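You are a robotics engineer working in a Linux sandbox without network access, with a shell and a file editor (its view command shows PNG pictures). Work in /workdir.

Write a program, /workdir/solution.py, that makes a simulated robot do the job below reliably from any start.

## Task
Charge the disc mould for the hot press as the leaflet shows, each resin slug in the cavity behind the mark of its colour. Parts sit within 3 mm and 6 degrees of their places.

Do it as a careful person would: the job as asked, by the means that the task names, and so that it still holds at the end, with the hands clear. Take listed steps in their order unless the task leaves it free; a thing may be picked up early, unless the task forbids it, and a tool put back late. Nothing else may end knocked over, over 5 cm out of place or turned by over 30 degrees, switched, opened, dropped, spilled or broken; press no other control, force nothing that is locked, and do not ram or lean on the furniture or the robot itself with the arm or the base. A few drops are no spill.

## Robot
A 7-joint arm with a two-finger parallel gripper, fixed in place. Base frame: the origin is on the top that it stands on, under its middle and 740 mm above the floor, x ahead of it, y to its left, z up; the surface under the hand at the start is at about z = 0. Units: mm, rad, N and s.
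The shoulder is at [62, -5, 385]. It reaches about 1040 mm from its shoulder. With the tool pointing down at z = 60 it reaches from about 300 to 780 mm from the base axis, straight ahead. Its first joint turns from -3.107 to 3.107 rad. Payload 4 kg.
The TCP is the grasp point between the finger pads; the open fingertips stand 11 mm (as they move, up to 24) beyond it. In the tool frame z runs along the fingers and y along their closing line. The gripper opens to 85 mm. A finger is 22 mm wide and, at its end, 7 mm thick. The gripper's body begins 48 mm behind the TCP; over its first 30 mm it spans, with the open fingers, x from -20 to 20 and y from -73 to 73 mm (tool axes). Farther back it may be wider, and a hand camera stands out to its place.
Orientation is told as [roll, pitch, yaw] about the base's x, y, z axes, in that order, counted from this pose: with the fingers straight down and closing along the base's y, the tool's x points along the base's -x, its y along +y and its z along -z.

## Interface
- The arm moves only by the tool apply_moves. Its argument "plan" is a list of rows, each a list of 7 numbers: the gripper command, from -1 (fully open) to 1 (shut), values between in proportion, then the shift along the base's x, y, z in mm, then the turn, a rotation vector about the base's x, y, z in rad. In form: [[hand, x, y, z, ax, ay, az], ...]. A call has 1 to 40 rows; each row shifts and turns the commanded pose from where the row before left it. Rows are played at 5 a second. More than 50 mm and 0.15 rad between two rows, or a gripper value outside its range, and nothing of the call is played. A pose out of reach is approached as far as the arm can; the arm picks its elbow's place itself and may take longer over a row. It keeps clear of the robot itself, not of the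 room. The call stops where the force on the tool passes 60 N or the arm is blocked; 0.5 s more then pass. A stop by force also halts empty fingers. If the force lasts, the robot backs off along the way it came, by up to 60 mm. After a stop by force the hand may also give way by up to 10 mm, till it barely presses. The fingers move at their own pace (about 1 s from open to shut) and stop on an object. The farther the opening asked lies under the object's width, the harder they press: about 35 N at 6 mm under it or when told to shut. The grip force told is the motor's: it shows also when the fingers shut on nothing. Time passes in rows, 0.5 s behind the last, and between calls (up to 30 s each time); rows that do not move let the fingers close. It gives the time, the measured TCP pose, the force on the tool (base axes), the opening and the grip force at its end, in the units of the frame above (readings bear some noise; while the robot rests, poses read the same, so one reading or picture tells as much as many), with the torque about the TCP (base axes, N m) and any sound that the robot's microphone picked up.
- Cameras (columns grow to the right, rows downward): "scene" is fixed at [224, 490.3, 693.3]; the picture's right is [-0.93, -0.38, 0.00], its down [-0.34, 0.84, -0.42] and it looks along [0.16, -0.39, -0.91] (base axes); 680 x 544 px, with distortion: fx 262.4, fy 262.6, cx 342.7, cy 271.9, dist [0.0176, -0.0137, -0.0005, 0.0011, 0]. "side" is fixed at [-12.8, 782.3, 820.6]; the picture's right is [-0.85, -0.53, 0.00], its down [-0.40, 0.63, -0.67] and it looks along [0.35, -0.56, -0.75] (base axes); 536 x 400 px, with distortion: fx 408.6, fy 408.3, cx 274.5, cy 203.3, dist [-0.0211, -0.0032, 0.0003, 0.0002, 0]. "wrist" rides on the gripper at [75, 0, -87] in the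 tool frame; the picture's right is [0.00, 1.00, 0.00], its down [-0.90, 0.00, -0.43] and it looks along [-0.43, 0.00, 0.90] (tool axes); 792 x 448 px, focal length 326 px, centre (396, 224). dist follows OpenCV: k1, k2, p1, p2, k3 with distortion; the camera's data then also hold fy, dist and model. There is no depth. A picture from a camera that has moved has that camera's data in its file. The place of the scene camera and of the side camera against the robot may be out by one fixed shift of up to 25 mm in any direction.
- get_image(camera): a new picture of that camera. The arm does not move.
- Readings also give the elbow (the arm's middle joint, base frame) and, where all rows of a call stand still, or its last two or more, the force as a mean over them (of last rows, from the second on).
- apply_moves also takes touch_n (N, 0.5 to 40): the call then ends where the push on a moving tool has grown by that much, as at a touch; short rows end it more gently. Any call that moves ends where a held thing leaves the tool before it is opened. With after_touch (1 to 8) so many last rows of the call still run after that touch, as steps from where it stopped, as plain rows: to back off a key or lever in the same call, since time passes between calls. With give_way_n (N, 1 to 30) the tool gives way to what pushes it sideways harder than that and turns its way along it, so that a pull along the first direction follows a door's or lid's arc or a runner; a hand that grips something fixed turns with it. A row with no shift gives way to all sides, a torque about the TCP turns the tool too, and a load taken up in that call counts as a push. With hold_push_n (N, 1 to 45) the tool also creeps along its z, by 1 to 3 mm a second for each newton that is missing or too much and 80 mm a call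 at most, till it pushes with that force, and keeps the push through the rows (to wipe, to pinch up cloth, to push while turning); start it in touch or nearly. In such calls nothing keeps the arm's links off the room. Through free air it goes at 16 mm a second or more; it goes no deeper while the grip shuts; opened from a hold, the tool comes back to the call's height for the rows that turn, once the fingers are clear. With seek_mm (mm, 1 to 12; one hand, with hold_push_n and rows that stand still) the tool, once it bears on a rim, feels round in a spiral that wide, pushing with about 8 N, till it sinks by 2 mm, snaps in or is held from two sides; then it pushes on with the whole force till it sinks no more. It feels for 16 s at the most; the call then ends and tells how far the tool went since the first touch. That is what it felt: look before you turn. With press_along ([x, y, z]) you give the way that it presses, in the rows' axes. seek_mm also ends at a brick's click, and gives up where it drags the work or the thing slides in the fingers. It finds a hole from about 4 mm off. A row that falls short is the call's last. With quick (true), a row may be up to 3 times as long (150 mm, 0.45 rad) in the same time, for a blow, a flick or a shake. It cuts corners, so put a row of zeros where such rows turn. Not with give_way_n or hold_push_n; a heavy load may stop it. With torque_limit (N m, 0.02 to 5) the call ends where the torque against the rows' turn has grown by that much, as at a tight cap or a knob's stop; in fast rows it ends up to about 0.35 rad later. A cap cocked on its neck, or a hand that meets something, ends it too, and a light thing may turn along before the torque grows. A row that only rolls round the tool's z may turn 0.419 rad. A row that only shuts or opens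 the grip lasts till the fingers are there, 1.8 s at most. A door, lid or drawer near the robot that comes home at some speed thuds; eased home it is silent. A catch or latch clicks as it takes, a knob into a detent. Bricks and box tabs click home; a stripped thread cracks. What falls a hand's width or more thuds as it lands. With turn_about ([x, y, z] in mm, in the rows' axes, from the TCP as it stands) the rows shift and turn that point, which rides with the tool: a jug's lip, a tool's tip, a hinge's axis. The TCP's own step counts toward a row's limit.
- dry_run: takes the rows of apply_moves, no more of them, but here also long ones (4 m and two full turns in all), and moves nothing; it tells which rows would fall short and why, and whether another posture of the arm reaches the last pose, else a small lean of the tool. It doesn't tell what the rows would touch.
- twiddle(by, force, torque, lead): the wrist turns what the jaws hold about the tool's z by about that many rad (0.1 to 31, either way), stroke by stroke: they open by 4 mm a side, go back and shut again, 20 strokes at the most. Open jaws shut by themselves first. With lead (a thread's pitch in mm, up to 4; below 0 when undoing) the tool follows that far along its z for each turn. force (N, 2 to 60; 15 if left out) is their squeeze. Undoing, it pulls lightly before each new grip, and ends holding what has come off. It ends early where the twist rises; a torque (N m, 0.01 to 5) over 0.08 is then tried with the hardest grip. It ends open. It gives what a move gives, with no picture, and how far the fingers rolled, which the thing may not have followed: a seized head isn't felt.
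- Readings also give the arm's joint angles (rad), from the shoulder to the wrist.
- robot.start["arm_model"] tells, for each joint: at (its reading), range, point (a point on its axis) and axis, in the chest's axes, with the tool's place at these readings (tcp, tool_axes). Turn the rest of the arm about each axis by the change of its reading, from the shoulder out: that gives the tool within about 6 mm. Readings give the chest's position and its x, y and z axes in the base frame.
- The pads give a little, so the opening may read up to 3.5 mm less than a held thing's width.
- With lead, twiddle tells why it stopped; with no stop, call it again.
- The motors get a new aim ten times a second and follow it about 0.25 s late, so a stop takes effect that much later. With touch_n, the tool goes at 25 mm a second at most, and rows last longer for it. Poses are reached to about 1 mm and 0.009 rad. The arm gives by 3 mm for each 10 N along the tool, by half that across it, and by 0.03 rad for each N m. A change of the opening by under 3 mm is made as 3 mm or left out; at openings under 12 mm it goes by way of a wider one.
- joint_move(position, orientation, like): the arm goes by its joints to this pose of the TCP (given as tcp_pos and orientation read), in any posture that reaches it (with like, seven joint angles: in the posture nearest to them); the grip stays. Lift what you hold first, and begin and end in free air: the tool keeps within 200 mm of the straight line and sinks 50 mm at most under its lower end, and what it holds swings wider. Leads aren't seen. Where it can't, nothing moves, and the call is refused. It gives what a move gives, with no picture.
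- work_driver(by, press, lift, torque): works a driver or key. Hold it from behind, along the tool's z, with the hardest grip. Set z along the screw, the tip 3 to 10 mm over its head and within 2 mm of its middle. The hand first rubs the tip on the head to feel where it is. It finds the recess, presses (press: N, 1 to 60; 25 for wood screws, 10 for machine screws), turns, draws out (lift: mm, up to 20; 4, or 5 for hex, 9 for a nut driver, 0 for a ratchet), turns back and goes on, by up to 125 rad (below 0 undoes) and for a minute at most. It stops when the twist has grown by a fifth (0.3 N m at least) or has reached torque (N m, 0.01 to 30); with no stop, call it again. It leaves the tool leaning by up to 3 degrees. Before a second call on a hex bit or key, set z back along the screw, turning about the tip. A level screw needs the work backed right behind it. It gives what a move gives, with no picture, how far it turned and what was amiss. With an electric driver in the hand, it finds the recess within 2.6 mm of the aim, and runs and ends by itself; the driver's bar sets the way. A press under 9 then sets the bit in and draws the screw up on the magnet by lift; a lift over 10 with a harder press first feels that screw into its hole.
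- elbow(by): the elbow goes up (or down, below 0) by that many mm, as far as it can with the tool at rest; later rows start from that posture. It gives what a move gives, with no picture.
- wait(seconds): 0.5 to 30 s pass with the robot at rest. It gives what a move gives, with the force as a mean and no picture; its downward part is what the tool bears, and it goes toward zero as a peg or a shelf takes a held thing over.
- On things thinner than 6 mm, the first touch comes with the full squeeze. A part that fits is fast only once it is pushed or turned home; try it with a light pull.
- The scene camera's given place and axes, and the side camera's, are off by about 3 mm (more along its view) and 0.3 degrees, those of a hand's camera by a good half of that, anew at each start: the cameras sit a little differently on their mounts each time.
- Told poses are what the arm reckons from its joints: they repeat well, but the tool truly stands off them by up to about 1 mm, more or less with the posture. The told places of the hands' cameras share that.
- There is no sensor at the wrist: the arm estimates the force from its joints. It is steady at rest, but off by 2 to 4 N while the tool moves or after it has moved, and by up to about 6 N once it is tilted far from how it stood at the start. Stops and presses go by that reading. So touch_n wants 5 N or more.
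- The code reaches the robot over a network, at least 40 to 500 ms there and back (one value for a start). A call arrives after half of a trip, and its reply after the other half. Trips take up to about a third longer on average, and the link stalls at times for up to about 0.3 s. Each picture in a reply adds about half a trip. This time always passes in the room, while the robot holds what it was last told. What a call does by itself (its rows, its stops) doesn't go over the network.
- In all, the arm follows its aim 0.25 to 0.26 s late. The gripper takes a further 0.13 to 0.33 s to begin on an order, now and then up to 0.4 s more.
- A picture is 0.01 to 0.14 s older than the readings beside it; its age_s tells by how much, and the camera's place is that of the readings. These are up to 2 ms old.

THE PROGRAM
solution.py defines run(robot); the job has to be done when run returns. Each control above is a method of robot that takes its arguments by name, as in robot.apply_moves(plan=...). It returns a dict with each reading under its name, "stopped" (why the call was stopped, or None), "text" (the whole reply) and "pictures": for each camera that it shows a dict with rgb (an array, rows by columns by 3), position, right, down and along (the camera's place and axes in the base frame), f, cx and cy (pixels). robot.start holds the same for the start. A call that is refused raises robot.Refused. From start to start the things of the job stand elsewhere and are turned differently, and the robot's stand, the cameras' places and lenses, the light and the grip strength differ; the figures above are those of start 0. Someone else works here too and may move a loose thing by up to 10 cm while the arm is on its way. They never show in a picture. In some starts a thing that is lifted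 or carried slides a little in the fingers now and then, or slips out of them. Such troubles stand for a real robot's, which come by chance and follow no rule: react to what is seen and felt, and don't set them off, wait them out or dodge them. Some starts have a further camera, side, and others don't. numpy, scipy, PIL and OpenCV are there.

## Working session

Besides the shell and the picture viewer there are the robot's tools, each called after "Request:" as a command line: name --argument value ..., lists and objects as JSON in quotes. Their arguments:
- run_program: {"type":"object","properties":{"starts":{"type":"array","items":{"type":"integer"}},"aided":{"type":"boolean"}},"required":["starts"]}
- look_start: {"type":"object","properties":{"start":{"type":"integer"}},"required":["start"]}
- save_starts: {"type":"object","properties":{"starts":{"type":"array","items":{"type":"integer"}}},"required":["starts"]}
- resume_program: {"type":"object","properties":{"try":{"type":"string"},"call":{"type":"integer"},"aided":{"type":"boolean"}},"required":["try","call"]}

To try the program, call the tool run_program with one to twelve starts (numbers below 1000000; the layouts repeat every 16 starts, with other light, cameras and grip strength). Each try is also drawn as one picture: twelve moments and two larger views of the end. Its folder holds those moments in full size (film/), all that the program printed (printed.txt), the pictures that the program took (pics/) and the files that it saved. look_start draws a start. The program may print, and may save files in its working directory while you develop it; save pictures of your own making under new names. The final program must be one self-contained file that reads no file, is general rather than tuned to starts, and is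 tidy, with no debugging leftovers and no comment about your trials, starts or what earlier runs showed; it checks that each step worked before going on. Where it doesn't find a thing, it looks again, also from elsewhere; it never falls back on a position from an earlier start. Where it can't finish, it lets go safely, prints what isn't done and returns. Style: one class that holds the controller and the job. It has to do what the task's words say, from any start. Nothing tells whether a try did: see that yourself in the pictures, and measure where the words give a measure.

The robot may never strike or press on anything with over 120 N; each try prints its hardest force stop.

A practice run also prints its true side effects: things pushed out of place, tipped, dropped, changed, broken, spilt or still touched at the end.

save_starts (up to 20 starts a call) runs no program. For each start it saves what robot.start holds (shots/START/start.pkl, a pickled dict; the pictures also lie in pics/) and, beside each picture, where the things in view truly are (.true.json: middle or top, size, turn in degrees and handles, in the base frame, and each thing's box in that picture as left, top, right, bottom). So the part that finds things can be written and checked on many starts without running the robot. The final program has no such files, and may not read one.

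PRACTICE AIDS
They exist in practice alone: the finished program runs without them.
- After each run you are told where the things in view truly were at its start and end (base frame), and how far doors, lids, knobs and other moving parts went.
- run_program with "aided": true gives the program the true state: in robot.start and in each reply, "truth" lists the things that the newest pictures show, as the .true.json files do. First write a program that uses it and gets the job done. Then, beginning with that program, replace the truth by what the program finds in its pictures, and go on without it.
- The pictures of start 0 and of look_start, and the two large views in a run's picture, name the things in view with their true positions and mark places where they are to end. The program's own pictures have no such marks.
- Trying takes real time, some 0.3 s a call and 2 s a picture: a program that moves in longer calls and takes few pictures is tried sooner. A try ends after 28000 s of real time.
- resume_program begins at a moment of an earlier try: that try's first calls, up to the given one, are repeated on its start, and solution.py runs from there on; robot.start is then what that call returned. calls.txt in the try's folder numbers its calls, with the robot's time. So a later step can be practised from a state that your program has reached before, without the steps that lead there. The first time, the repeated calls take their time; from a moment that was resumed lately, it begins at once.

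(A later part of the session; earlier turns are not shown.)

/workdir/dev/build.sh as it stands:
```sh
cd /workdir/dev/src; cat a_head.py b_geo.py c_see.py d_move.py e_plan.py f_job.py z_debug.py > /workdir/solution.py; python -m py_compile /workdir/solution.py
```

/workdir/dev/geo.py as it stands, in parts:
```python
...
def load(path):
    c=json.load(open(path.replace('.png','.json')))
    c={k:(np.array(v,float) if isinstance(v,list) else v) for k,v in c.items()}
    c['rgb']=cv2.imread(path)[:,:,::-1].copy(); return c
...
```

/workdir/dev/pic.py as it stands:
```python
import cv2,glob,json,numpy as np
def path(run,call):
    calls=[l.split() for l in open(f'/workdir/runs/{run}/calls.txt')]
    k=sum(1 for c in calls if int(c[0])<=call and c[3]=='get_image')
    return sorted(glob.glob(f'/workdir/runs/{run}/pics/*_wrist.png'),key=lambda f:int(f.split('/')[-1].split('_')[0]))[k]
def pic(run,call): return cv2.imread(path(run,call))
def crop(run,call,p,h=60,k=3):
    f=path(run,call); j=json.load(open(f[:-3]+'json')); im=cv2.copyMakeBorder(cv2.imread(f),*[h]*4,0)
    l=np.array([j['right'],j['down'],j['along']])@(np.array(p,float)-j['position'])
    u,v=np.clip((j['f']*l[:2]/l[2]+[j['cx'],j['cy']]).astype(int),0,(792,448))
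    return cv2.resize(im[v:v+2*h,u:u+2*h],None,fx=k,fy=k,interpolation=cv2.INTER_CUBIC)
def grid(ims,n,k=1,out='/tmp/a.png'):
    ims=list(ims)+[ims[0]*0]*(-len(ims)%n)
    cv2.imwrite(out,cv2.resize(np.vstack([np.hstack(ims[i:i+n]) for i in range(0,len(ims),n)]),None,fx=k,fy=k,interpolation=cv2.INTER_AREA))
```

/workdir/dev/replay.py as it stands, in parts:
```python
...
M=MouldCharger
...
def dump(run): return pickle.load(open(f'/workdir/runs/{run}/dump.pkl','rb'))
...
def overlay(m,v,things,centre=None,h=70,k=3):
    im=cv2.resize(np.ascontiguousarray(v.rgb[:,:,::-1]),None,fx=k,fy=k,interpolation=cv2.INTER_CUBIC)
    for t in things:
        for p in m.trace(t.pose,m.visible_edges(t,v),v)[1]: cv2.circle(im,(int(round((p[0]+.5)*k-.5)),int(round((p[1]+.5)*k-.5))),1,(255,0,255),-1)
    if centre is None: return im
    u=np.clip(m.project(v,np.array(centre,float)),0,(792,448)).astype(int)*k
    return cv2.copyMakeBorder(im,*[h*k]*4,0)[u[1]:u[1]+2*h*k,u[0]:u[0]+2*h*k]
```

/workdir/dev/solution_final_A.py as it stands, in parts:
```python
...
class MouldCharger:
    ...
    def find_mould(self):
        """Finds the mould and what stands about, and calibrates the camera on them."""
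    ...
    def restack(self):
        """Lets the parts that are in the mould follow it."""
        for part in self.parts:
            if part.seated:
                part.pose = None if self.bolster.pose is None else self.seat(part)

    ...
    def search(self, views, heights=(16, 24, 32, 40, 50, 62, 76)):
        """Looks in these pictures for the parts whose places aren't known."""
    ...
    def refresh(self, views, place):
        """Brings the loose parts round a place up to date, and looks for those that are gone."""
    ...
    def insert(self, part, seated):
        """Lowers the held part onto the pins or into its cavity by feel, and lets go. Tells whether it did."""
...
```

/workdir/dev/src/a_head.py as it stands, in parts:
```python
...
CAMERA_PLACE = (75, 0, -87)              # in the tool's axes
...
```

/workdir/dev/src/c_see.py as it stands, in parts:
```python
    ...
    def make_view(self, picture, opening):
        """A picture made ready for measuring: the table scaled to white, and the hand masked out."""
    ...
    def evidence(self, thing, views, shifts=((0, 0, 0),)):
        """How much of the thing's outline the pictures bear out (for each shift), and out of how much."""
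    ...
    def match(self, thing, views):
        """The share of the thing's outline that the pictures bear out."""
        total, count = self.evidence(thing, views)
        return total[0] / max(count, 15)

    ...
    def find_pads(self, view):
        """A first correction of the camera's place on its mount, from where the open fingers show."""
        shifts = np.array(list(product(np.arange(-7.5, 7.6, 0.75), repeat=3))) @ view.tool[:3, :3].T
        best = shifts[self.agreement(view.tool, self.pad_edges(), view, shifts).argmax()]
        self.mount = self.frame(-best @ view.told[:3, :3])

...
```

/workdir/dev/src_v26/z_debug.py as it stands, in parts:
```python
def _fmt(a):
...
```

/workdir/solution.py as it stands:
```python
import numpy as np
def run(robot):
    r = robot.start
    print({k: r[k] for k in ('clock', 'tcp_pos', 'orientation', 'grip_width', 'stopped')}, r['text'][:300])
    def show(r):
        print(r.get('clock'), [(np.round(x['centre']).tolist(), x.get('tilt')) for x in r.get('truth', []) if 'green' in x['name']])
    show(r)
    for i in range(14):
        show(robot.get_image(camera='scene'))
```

Request:
resume_program --try "026_start130" --call 215 --aided true

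```text
start 130: the program ran to its end; ended at 340 s after 14 calls; force stops 0; side effects: pm charge green on the floor; picture: runs/027_start130/film.png
truly, at the start (base frame, mm): mould bolster middle [330.0, 200.0, 46.0], turned -90.0 degrees; brass liner plate middle [208.0, -93.0, 21.0], turned -84.0 degrees; cavity block middle [295.0, -84.0, 33.0], turned -84.0 degrees; pressure plate middle [381.0, -75.0, 25.0], turned -84.0 degrees; yellow resin slug middle [309.0, 447.0, 16.0], turned -90.0 degrees; mould punch middle [370.0, 624.0, 19.0], turned -84.0 degrees; black resin slug middle [309.0, 579.0, 16.0], turned -90.0 degrees; mould punch middle [381.0, 513.0, 23.0], turned -90.0 degrees; green resin slug middle [309.0, 381.0, 16.0], turned -90.0 degrees; mould punch middle [381.0, 447.0, 23.0], turned -90.0 degrees; blue resin slug middle [296.0, 511.0, 16.0], turned -76.0 degrees; mould punch middle [504.0, 675.0, 15.0], turned 67.0 degrees; disc mould leaflet middle [556.0, 176.0, 133.0], turned -93.0 degrees; charge board middle [345.0, 480.0, 4.0], turned -90.0 degrees
truly, at the end (base frame, mm): mould bolster middle [330.0, 200.0, 46.0], turned -90.0 degrees; brass liner plate middle [330.0, 200.0, 20.0], turned 90.0 degrees; cavity block middle [330.0, 200.0, 34.0], turned 90.0 degrees; pressure plate middle [381.0, -75.0, 25.0], turned -84.0 degrees; yellow resin slug middle [330.0, 260.0, 29.0], turned -13.0 degrees; mould punch middle [370.0, 624.0, 19.0], turned -84.0 degrees; black resin slug middle [331.0, 220.0, 29.0], turned -124.0 degrees; mould punch middle [381.0, 513.0, 23.0], turned -90.0 degrees; green resin slug middle [-869.0, 2853.0, -725.0], turned -68.0 degrees; mould punch middle [381.0, 447.0, 23.0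], turned -90.0 degrees; blue resin slug middle [296.0, 511.0, 16.0], turned -76.0 degrees; mould punch middle [504.0, 675.0, 15.0], turned 67.0 degrees; disc mould leaflet middle [556.0, 176.0, 133.0], turned -93.0 degrees; charge board middle [345.0, 480.0, 4.0], turned -90.0 degrees; plate board middle [295.0, -84.0, 10.0], turned -84.0 degrees
{'clock': 336.1, 'tcp_pos': [258.6, 222.3, 132.0], 'orientation': [0.0, 0.011, -2.529], 'grip_width': 0.0, 'stopped': 'stopped in row 12: the held thing left the tool; the commanded pose is now the measured one'} clock: 336.1
tcp_pos: [258.6, 222.3, 132.0]
orientation: [0.0, 0.011, -2.529]
ft_force: [0.6, 1.6, -0.1]
torque: [-0.14, 0.33, -0.16]
grip_width: 0.0
grip_force: 28.9
joint angles: [0.73, 0.548, -0.143, 2.346, 0.309, 0.253, -0.539]
elbow: [226.0, 141.1, 745.0]
joints allow a turn about the tool's z 
336.1 [([-15.0, 301.0, 16.0], 96)]
None [([-77.0, 344.0, 15.0], 88)]
None [([-170.0, 399.0, -170.0], 100)]
None [([-237.0, 546.0, -641.0], 53)]
None [([-223.0, 917.0, -677.0], 83)]
None [([-187.0, 1144.0, -701.0], 88)]
None [([-263.0, 1337.0, -725.0], 87)]
None [([-342.0, 1544.0, -725.0], 90)]
None [([-417.0, 1731.0, -725.0], 90)]
None [([-494.0, 1921.0, -725.0], 90)]
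None [([-566.0, 2101.0, -725.0], 90)]
None [([-632.0, 2265.0, -725.0], 90)]
None [([-702.0, 2439.0, -725.0], 90)]
None [([-766.0, 2597.0, -725.0], 90)]
None [([-829.0, 2753.0, -725.0], 90)]
```

```bash
cd /workdir && cp dev/solution_final_A.py solution.py && grep -n "self.note(" dev/src/*.py | cut -c1-170; for d in runs/023_* runs/024_* runs/025_*; do grep -i -A3 "slipped\|lost it\|dropped" $d/log.txt | grep -i "slipped\|located\|not near\|lost it" | cut -c1-150 | sed "s|^|${d#runs/} |"; done
```

```text
dev/src/c_see.py:341:            self.note("-", kind, tilt, trial, total, count, colour)
dev/src/d_move.py:28:                self.note("stopped", self.reply["stopped"], self.reply["tcp_pos"], self.reply["ft_force"])
dev/src/d_move.py:33:        if not arrived: self.note("missed", miss, self.reply["joint angles"])
dev/src/d_move.py:146:            self.note("dry refused")
dev/src/d_move.py:148:        if "short" in text: self.note("dry", text[:260])
dev/src/d_move.py:161:            self.note("swing refused")
dev/src/d_move.py:164:        self.note("swing", joints, self.reply["joint angles"], self.reply["stopped"])
dev/src/d_move.py:171:            self.note("unwind", joints)
dev/src/d_move.py:178:        if path is None: self.note("no route")
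dev/src/e_plan.py:130:                self.note("plan", part.kind, final, cost, grip, self.posture(pick), self.posture(place))
dev/src/f_job.py:37:        self.note("mould", self.evidence(guide, views), guide)
dev/src/f_job.py:55:                self.note("searched", part)
dev/src/f_job.py:58:            self.note("searched", [part for part in self.parts if part.kind in ROUND and not part.seated])
dev/src/f_job.py:72:                self.note("GONE", part, self.evidence(part, views))
dev/src/f_job.py:96:            self.note("seated?", part, colour, rim, top, floor)
dev/src/f_job.py:104:        self.note("seated?", part, error, self.match(part, views), self.own_colour(part, views))
dev/src/f_job.py:143:            self.note("located", part)
dev/src/f_job.py:146:        self.note("not near", part)
dev/src/f_job.py:159:            self.note("LOST", part, self.reply["grip_width"])
dev/src/f_job.py:176:            self.note("approach", part, part.pose is not None and self.match(part, views))
dev/src/f_job.py:190:        self.note("gripped", self.reply["grip_width"], self.reply["grip_force"], self.change(pick, self.tool), self.reply["ft_force"])
dev/src/f_job.py:210:        self.note("in hand", part, (self.change(believed, part.pose).reshape(2, 3) @ axes).ravel(), self.match(part, [view]))
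dev/src/f_job.py:273:                self.note("no room")
dev/src/f_job.py:277:            self.note("align", error, self.reply["ft_force"])
dev/src/f_job.py:308:                self.note("lowered", height, self.change(seated, self.tool), self.reply["ft_force"], self.reply["torque"])
dev/src/f_job.py:341:            self.note("mouth", self.change(pick, self.tool), self.reply["grip_width"], self.reply["ft_force"])
dev/src/f_job.py:359:                self.note("drag", touched, shift, self.posture(pose), self.change(pose, self.tool), self.reply["ft_force"])
dev/src/f_job.py:362:                    self.note("dragged", self.change(pose, self.tool), self.reply["ft_force"])
dev/src/f_job.py:375:            self.note("set down", self.held, self.change(pose, self.tool))
dev/src/f_job.py:392:            self.note("PUT BACK", part)
dev/src/f_job.py:406:            if seen and not acted: self.note("no plan", part)
dev/src/f_job.py:420:            self.note(__import__('traceback').format_exc())
dev/src/z_debug.py:51:                    self.note('FAKE slide', swing, self.change(nominal, _TRUE[0]))
dev/src/z_debug.py:68:        self.note('FAKE mouth drop', r)
```

```bash
cd /workdir && python - <<'EOF'
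import glob,re
n=0
for f in sorted(glob.glob('runs/0*_start*/log.txt')):
    L=open(f).read().split('\n')
    for i,l in enumerate(L):
        if 'LOST' in l and ' LOST ' in l and l.split()[2]=='LOST':
            prev=L[max(0,i-3):i]
            if any('FAKE' in p for p in prev): continue
            st=[p for p in prev if 'stopped' in p]
            nxt=[x for x in L[i+1:i+60] if 'located' in x and 'LOST' not in x or 'seated?' in x][:1]
            print(f.split('/')[1], ' '.join(l.split()[3:9])[:60], '|', (re.findall(r'row \d+|left|\[[^\]]*\]',st[-1])[:3] if st else ''), '|', ' '.join(nxt[0].split()[2:8])[:70] if nxt else '')
EOF
python - <<'EOF'
import sys; sys.path.insert(0,'/workdir/dev')
from pic import *
run='026_start128'
grid([crop(run,96,(255,-90,33),150,2),crop(run,93,(255,-90,33),150,2)],2,1,'/tmp/a.png')
EOF
```

```text
010_start32 liner@[219.2 -97.1 76.9] y104.5 t0.5 38.4 | ['row 4', 'left', '[220.7 -103.1 91.3]'] | located liner@[219.2 -97.1 21.5] y104.4 t0.3
010_start32 liner@[218.5 -98.2 39.3] y104.9 t25.4 25.3 | ['row 4', 'left', '[226.7 -129.4 62.2]'] | located liner@[247.2 -173.6 23.9] y101.2 t8.6
010_start32 liner@[276.1 -140.1 109.0] y122.6 t6.6 23.7 | ['row 6', 'left', '[316.4 -207.1 126.9]'] | located liner@[254.5 -179.2 -1.75] y112.7 t8.5
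010_start33 punch3@[94.5 441.3 100.6] y89.3 t82.5 0.000 | ['row 6', 'left', '[94.6 461.3 113.4]'] | located punch3@[92.0 399.2 15.0] y-0.0 t0.0
010_start34 liner@[339.6 152.0 100.7] y-104.3 t14.6 29.1 | ['row 4', 'left', '[343.2 164.8 122.2]'] | located liner@[359.4 194.6 19.5] y70.5 t0.3
010_start34 liner@[359.5 194.7 19.8] y70.4 t0.6 0.000 |  | located liner@[357.2 195.4 19.5] y72.3 t0.5
010_start34 liner@[331.7 198.8 152.9] y89.0 t0.4 25.2 | ['row 10', 'left', '[331.9 214.5 175.8]'] | located liner@[304.2 261.2 19.7] y111.0 t1.1
010_start34 punch3@[477.6 442.5 112.9] y-162.2 t10.8 0.000 | ['row 11', 'left', '[472.3 442.1 137.4]'] | located punch3@[439.3 368.8 15.0] y180.0 t180.0
012_start34 block@[295.2 -83.6 106.1] y96.0 t0.7 34.3 | ['row 6', 'left', '[295.4 -83.8 121.4]'] | located block@[291.8 -84.7 32.8] y95.8 t1.0
012_start34 plate@[399.2 206.6 119.9] y-90.3 t0.2 41.1 | ['row 4', 'left', '[396.5 206.9 125.2]'] | located plate@[415.2 224.5 12.1] y80.9 t17.6
014_start33 slug3@[258.5 513.9 101.7] y0.1 t0.2 0.000 | ['row 6', 'left', '[260.0 516.2 125.0]'] | located slug3@[268.4 516.8 16.0] y-0.1 t0.0
014_start36 punch1@[382.2 397.6 85.7] y-0.2 t0.1 0.000 | ['row 5', 'left', '[384.5 401.4 110.5]'] | located punch1@[321.5 352.1 23.0] y180.0 t180.0
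014_start36 punch2@[496.0 498.9 244.8] y-0.3 t9.2 0.000 | ['row 28', 'left', '[490.0 491.9 270.6]'] | located punch2@[418.1 668.6 15.0] y-180.0 t180.0
015_start52 slug2@[331.5 131.0 55.0] y-0.0 t0.0 0.000 |  | 
015_start52 slug2@[331.6 130.9 55.0] y0.0 t0.0 0.000 |  | 
015_start59 liner@[257.2 -199.6 34.4] y112.6 t21.2 0.000 |  | located liner@[271.6 -193.3 26.3] y108.1 t6.4
016_start58 liner@[202.9 -117.3 80.9] y92.2 t0.6 33.1 | ['row 5', 'left', '[204.5 -151.3 95.2]'] | located liner@[203.7 -117.4 22.5] y92.4 t2.1
017_start56 liner@[195.5 219.3 104.7] y90.5 t1.0 38.3 | ['row 2', 'left', '[195.0 234.2 125.1]'] | located liner@[177.1 235.0 0.52] y89.8 t0.6
017_start56 liner@[262.8 194.8 170.8] y89.7 t8.3 38.9 | ['row 8', 'left', '[262.7 237.5 200.3]'] | seated? liner@[279.6 199.7 19.7] y-89.9 t0.3
021_start20 slug3@[409.4 90.8 115.0] y27.7 t0.3 0.000 | ['row 27', 'left', '[408.9 91.1 137.5]'] | located slug3@[431.2 12.8 8.00] y-0.0 t0.0
021_start20 punch1@[380.6 397.2 108.8] y-0.0 t0.0 0.000 | ['row 6', 'left', '[380.6 397.7 133.9]'] | located punch1@[293.7 514.3 23.0] y-0.0 t0.0
021_start20 punch2@[548.2 569.7 91.8] y-0.0 t0.2 3.60 | ['row 6', 'left', '[546.6 567.8 116.9]'] | 
021_start20 punch3@[310.2 572.7 77.3] y97.7 t18.4 3.60 | ['row 5', 'left', '[310.3 579.8 101.4]'] | located punch3@[310.1 589.3 15.0] y0.0 t0.0
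021_start20 punch3@[308.6 589.3 100.3] y0.1 t0.2 0.000 | ['row 6', 'left', '[309.1 589.2 125.4]'] | 
022_start20 slug0@[184.7 389.9 72.4] y-95.9 t0.3 0.000 | ['row 8', 'left', '[184.8 389.8 99.3]'] | located slug0@[165.2 395.0 8.00] y0.2 t0.0
022_start20 punch1@[380.3 463.5 81.9] y-0.1 t0.1 0.000 | ['row 5', 'left', '[380.6 463.5 107.3]'] | located punch1@[378.2 462.6 23.0] y-0.1 t0.0
023_start102 slug0@[284.3 182.9 50.0] y-1.6 t7.8 0.000 |  | located slug0@[281.0 221.6 55.0] y0.0 t0.0
023_start102 slug0@[280.7 222.5 55.0] y-0.0 t0.0 0.000 |  | located slug0@[279.6 263.2 55.0] y-0.0 t0.0
023_start102 slug0@[281.1 266.2 55.0] y-0.0 t0.0 0.000 |  | seated? slug0@[279.1 261.2 29.0] y-90.0 t0.0
023_start96 punch3@[183.7 511.1 98.3] y0.0 t0.1 0.000 | ['row 6', 'left', '[183.8 510.9 124.0]'] | located punch3@[137.6 534.3 16.2] y155.5 t84.0
023_start96 punch3@[186.0 523.2 78.5] y0.0 t0.1 0.000 | ['row 5', 'left', '[186.1 523.4 103.6]'] | located punch3@[198.6 529.8 15.0] y-0.0 t0.0
023_start96 punch3@[185.7 523.1 100.0] y0.0 t0.5 0.000 | ['row 6', 'left', '[185.6 520.9 124.8]'] | located punch3@[204.5 537.1 16.1] y38.9 t82.2
023_start97 slug0@[183.5 258.9 113.9] y8.6 t0.4 0.000 | ['row 12', 'left', '[183.5 258.9 136.3]'] | located slug0@[193.4 312.1 8.00] y0.1 t0.0
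023_start97 slug0@[279.0 258.3 63.5] y26.9 t0.1 0.000 | ['row 6', 'left', '[278.0 256.1 86.7]'] | seated? slug0@[279.5 258.5 29.0] y-89.9 t0.0
024_start104 punch1@[267.0 221.6 78.6] y5.8 t0.1 21.2 | ['row 8', 'left', '[267.0 221.4 111.5]'] | seated? punch1@[279.0 220.4 49.7] y-89.7 t0.1
024_start105 slug0@[290.0 78.3 63.0] y-1.6 t32.6 0.000 |  | located slug0@[283.4 120.0 55.0] y-0.0 t0.0
024_start105 slug0@[283.1 121.5 55.0] y-0.0 t0.0 0.000 |  | located slug0@[283.6 82.3 53.3] y-3.5 t22.6
024_start105 slug0@[290.0 78.3 60.7] y-2.3 t38.2 0.000 |  | located slug0@[283.1 160.1 55.0] y-0.0 t0.0
024_start105 slug0@[291.4 118.8 59.7] y11.7 t40.3 0.000 |  | located slug0@[283.2 124.8 54.6] y40.8 t20.6
024_start106 slug1@[366.9 421.6 106.5] y98.8 t20.2 0.000 | ['row 16', 'left', '[369.8 423.3 131.4]'] | 
024_start108 slug0@[259.2 346.3 101.3] y-0.0 t0.0 0.000 | ['row 6', 'left', '[258.6 346.8 123.5]'] | located slug0@[257.7 346.1 16.0] y-0.0 t0.0
025_start113 punch0@[330.1 446.4 75.3] y0.0 t0.0 0.000 | ['row 4', 'left', '[330.3 446.6 100.3]'] | located punch0@[253.2 454.3 23.0] y-180.0 t180.0
025_start113 punch3@[371.7 264.3 113.0] y8.9 t0.2 0.000 | ['row 15', 'left', '[371.6 264.2 138.7]'] | located punch3@[421.6 312.8 16.5] y92.0 t83.1
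025_start117 punch2@[457.6 361.1 174.8] y0.0 t0.2 0.000 | ['row 14', 'left', '[457.9 361.2 200.2]'] | 
```

View /tmp/a.png

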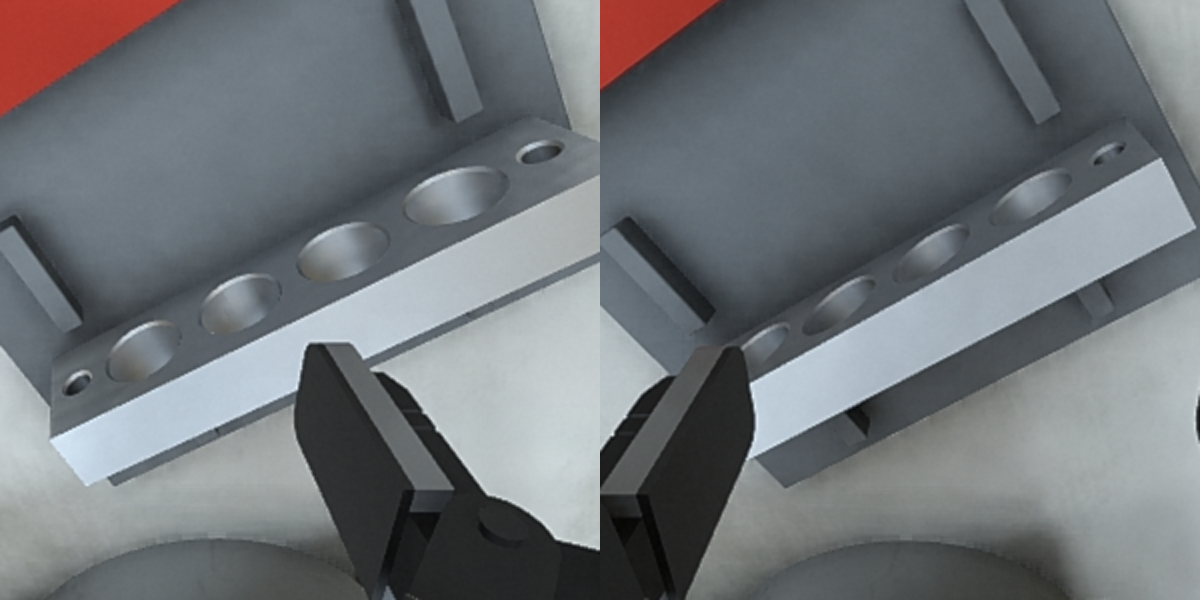

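```bash
cd /workdir && sh dev/build.sh && cat > dev/rec.py <<'EOF'
"""rebuild the program's state from the recorded pictures of a run without a dump"""
import json
from replay import *
M.note=lambda *a:None
def rec_view(m,run,call,opening=85):
    f=path(run,call); j=json.load(open(f[:-3]+'json')); T=np.eye(4); T[:3]=np.array([j[k] for k in('right','down','along','position')]).T
    C=np.eye(4); s,c=0.4305,0.9026; C[:3,:3]=np.array([[0,1,0],[-c,0,-s],[-s,0,c]]).T; C[:3,3]=CAMERA_PLACE
    m.tool=m.aim=T@inv(C); j['rgb']=cv2.imread(f)[:,:,::-1]; v=m.make_view(j,opening); v.rgb=j['rgb']; return v
def begin(run):
    calls=[int(l.split()[0]) for l in open(f'/workdir/runs/{run}/calls.txt') if 'get_image' in l]
    m=M(R); m.feasible=lambda legs:True
    m.find_pads(rec_view(m,run,calls[0]))
    m.survey=lambda h=0:[rec_view(m,run,c) for c in calls[1:9]]
    m.inspect=lambda *a:[rec_view(m,run,c) for c in calls[9:11]]
    m.find_mould(); return m
EOF
cd dev && python - <<'EOF'
from rec import *
run='026_start128'; m=begin(run)
m.parts[0].seated=True; m.restack(); m.block.pose=None
pickle.dump(([t.pose for t in m.things],m.mount,m.marks),open('/workdir/dev/s128.pkl','wb'))
V=[rec_view(m,run,c) for c in (93,96)]
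m.search(V); print(_fmt(m.block), m.match(m.block,V), m.evidence(m.block,V))
ims=[overlay(m,v,[m.block],k=1) for v in V]
V=[rec_view(m,run,c) for c in (99,102)]
m.refresh(V,m.block.pose[:3,3]); print(_fmt(m.block), m.match(m.block,V), m.evidence(m.block,V))
grid(ims+[overlay(m,v,[m.block],k=1) for v in V],2,0.75)
EOF
cd /workdir; cat > solution.py <<'EOF'
import numpy as np
def run(robot):
    r = robot.start
    print(r['tcp_pos'], r['orientation'], r['joint angles'])
    print([(x['name'], np.round(x['centre']).tolist(), {k: v for k, v in x.items() if k not in ('name', 'centre', 'box')}) for x in robot.get_image(camera='wrist')['truth'] if 'block' in x['name']])
    robot.apply_moves(plan=[[-1, 0, 0, 20, 0, 0, 0]] * 2)
    j = list(r['joint angles'])
    robot.joint_move(position=[270, -200, 150], orientation=[0, 0, 0.0])
    robot.get_image(camera='wrist')
    robot.apply_moves(plan=[[-1, -10, 10, -10, 0, 0, 0]] * 3)
    robot.get_image(camera='wrist')
EOF
```

```text
Traceback (most recent call last):
  File "<stdin>", line 6, in <module>
NameError: name '_fmt' is not defined
```

View /tmp/a.png

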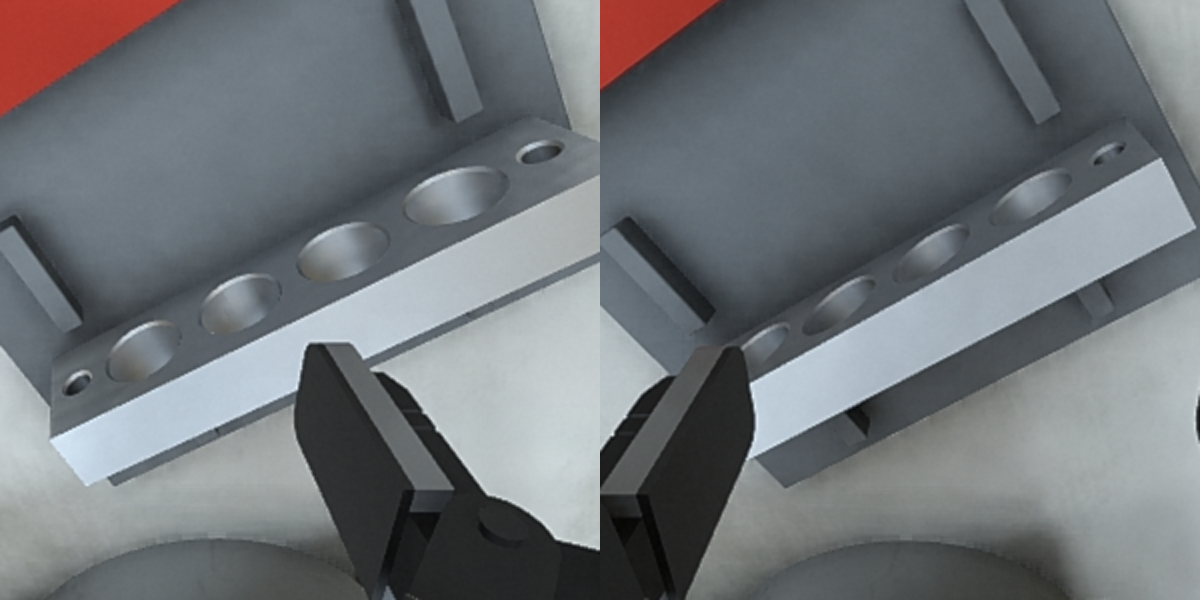

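Request:
resume_program --try "026_start128" --call 96 --aided true

```text
start 128: the program ran to its end; ended at 171 s after 6 calls; force stops 0; side effects: none; picture: runs/028_start128/film.png
truly, at the start (base frame, mm): mould bolster middle [330.0, 200.0, 46.0], turned -90.0 degrees; brass liner plate middle [220.0, -98.0, 21.0], turned -76.0 degrees; cavity block middle [304.0, -76.0, 33.0], turned -76.0 degrees; pressure plate middle [388.0, -54.0, 25.0], turned -76.0 degrees; yellow resin slug middle [309.0, 447.0, 16.0], turned -90.0 degrees; mould punch middle [394.0, 639.0, 16.0], turned -27.0 degrees; black resin slug middle [309.0, 579.0, 16.0], turned -90.0 degrees; mould punch middle [381.0, 513.0, 23.0], turned -90.0 degrees; green resin slug middle [309.0, 381.0, 16.0], turned -90.0 degrees; mould punch middle [381.0, 447.0, 23.0], turned -90.0 degrees; blue resin slug middle [322.0, 528.0, 16.0], turned 129.0 degrees; mould punch middle [381.0, 381.0, 23.0], turned -90.0 degrees; disc mould leaflet middle [563.0, 186.0, 133.0], turned -90.0 degrees; plate board middle [304.0, -76.0, 10.0], turned -76.0 degrees
truly, at the end (base frame, mm): mould bolster middle [330.0, 200.0, 46.0], turned -90.0 degrees; brass liner plate middle [330.0, 200.0, 20.0], turned 90.0 degrees; cavity block middle [252.0, -90.0, 33.0], turned -76.0 degrees; pressure plate middle [388.0, -54.0, 25.0], turned -76.0 degrees; yellow resin slug middle [309.0, 447.0, 16.0], turned -90.0 degrees; mould punch middle [394.0, 639.0, 16.0], turned -27.0 degrees; black resin slug middle [309.0, 579.0, 16.0], turned -90.0 degrees; mould punch middle [381.0, 513.0, 23.0], turned -90.0 degrees; green resin slug middle [309.0, 381.0, 16.0], turned -90.0 degrees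; mould punch middle [381.0, 447.0, 23.0], turned -90.0 degrees; blue resin slug middle [322.0, 528.0, 16.0], turned 129.0 degrees; mould punch middle [381.0, 381.0, 23.0], turned -90.0 degrees; plate board middle [304.0, -76.0, 10.0], turned -76.0 degrees
[321.1, -23.2, 150.9] [0.001, 0.0, 2.84] [-0.073, 0.445, 0.024, 2.436, -0.033, 0.258, -0.176]
[('cavity block', [252.0, -90.0, 33.0], {'size': [202.0, 50.0, 26.0], 'yaw': -76.0, 'tilt': 90, 'foot_top_z': [8.0, 58.0]})]
```

```bash
cd /workdir && sh dev/build.sh && echo "import replay as _r; fmt=_r._fmt" >> dev/rec.py && cd dev && python - <<'EOF'
from rec import *
run='026_start128'; m=begin(run)
m.parts[0].seated=True; m.restack(); m.block.pose=None
V=[rec_view(m,run,c) for c in (93,96)]
m.search(V); print(fmt(m.block), m.match(m.block,V), m.evidence(m.block,V))
ims=[overlay(m,v,[m.block],k=1) for v in V[:1]]
V=[rec_view(m,run,c) for c in (99,102)]
m.refresh(V,m.block.pose[:3,3]); print(fmt(m.block), m.match(m.block,V), m.evidence(m.block,V))
fs=sorted(glob.glob('/workdir/runs/028_start128/pics/*wrist.png'))[-2:]
grid(ims+[overlay(m,v,[m.block],k=1) for v in V[:1]]+[cv2.imread(f) for f in fs],2,0.85)
EOF
```

```text
block@[289.8 213.8 -4.61] y94.2 t35.5 0.5093789072149723 (array([83.54]), 164)
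block@[292.1 182.5 -8.43] y93.5 t39.2 0.46980757750179786 (array([71.41]), 152)
```

View /tmp/a.png

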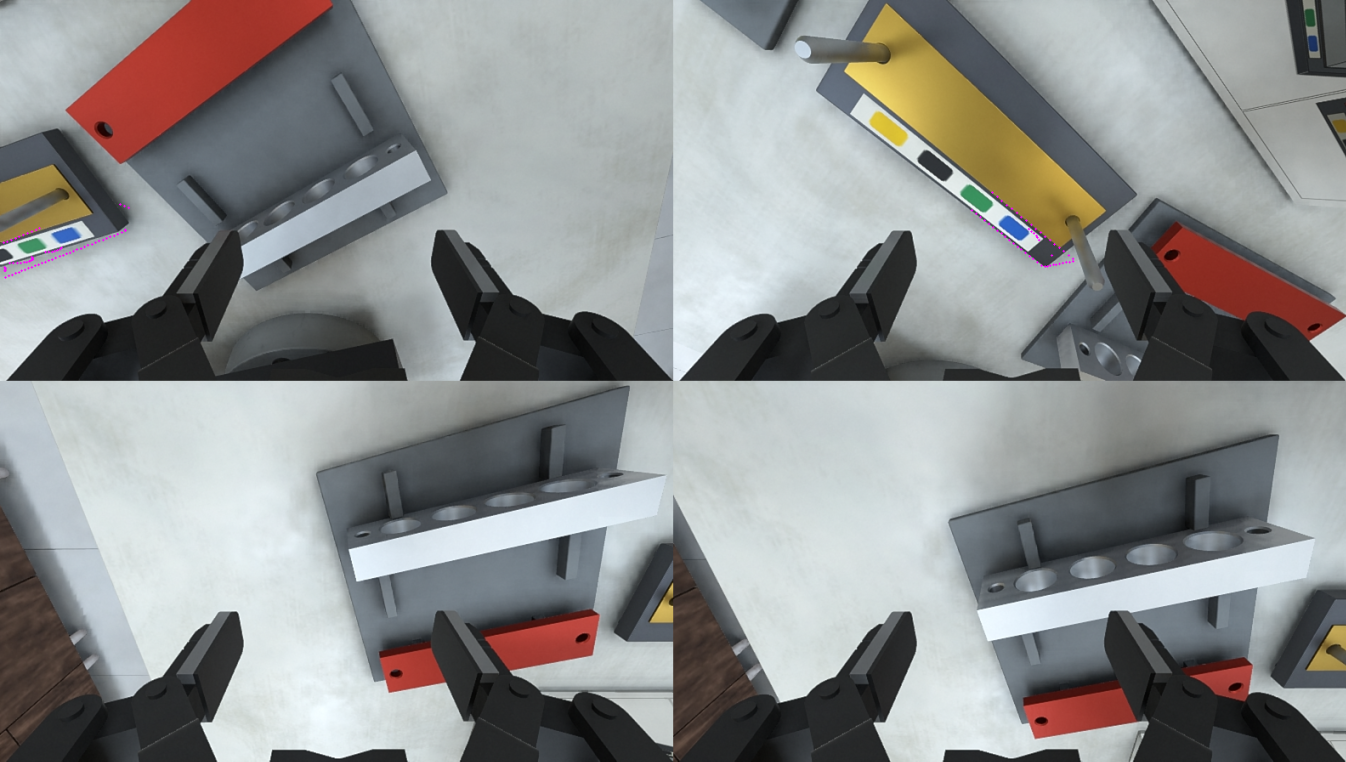

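```bash
cd /workdir/dev && python - <<'EOF'
from pic import *
f=sorted(glob.glob('/workdir/runs/028_start128/pics/*wrist.png'))[-1]
a=cv2.resize(cv2.imread(f)[150:280,350:760],None,fx=3,fy=3,interpolation=cv2.INTER_CUBIC)
b=pic('026_start128',96); b=cv2.warpAffine(b,cv2.getRotationMatrix2D((540,230),-14,1),(792,448))
b=cv2.resize(b[160:290,340:750],None,fx=3,fy=3,interpolation=cv2.INTER_CUBIC)
grid([a,b],1)
EOF
```

```text
(no output)
```

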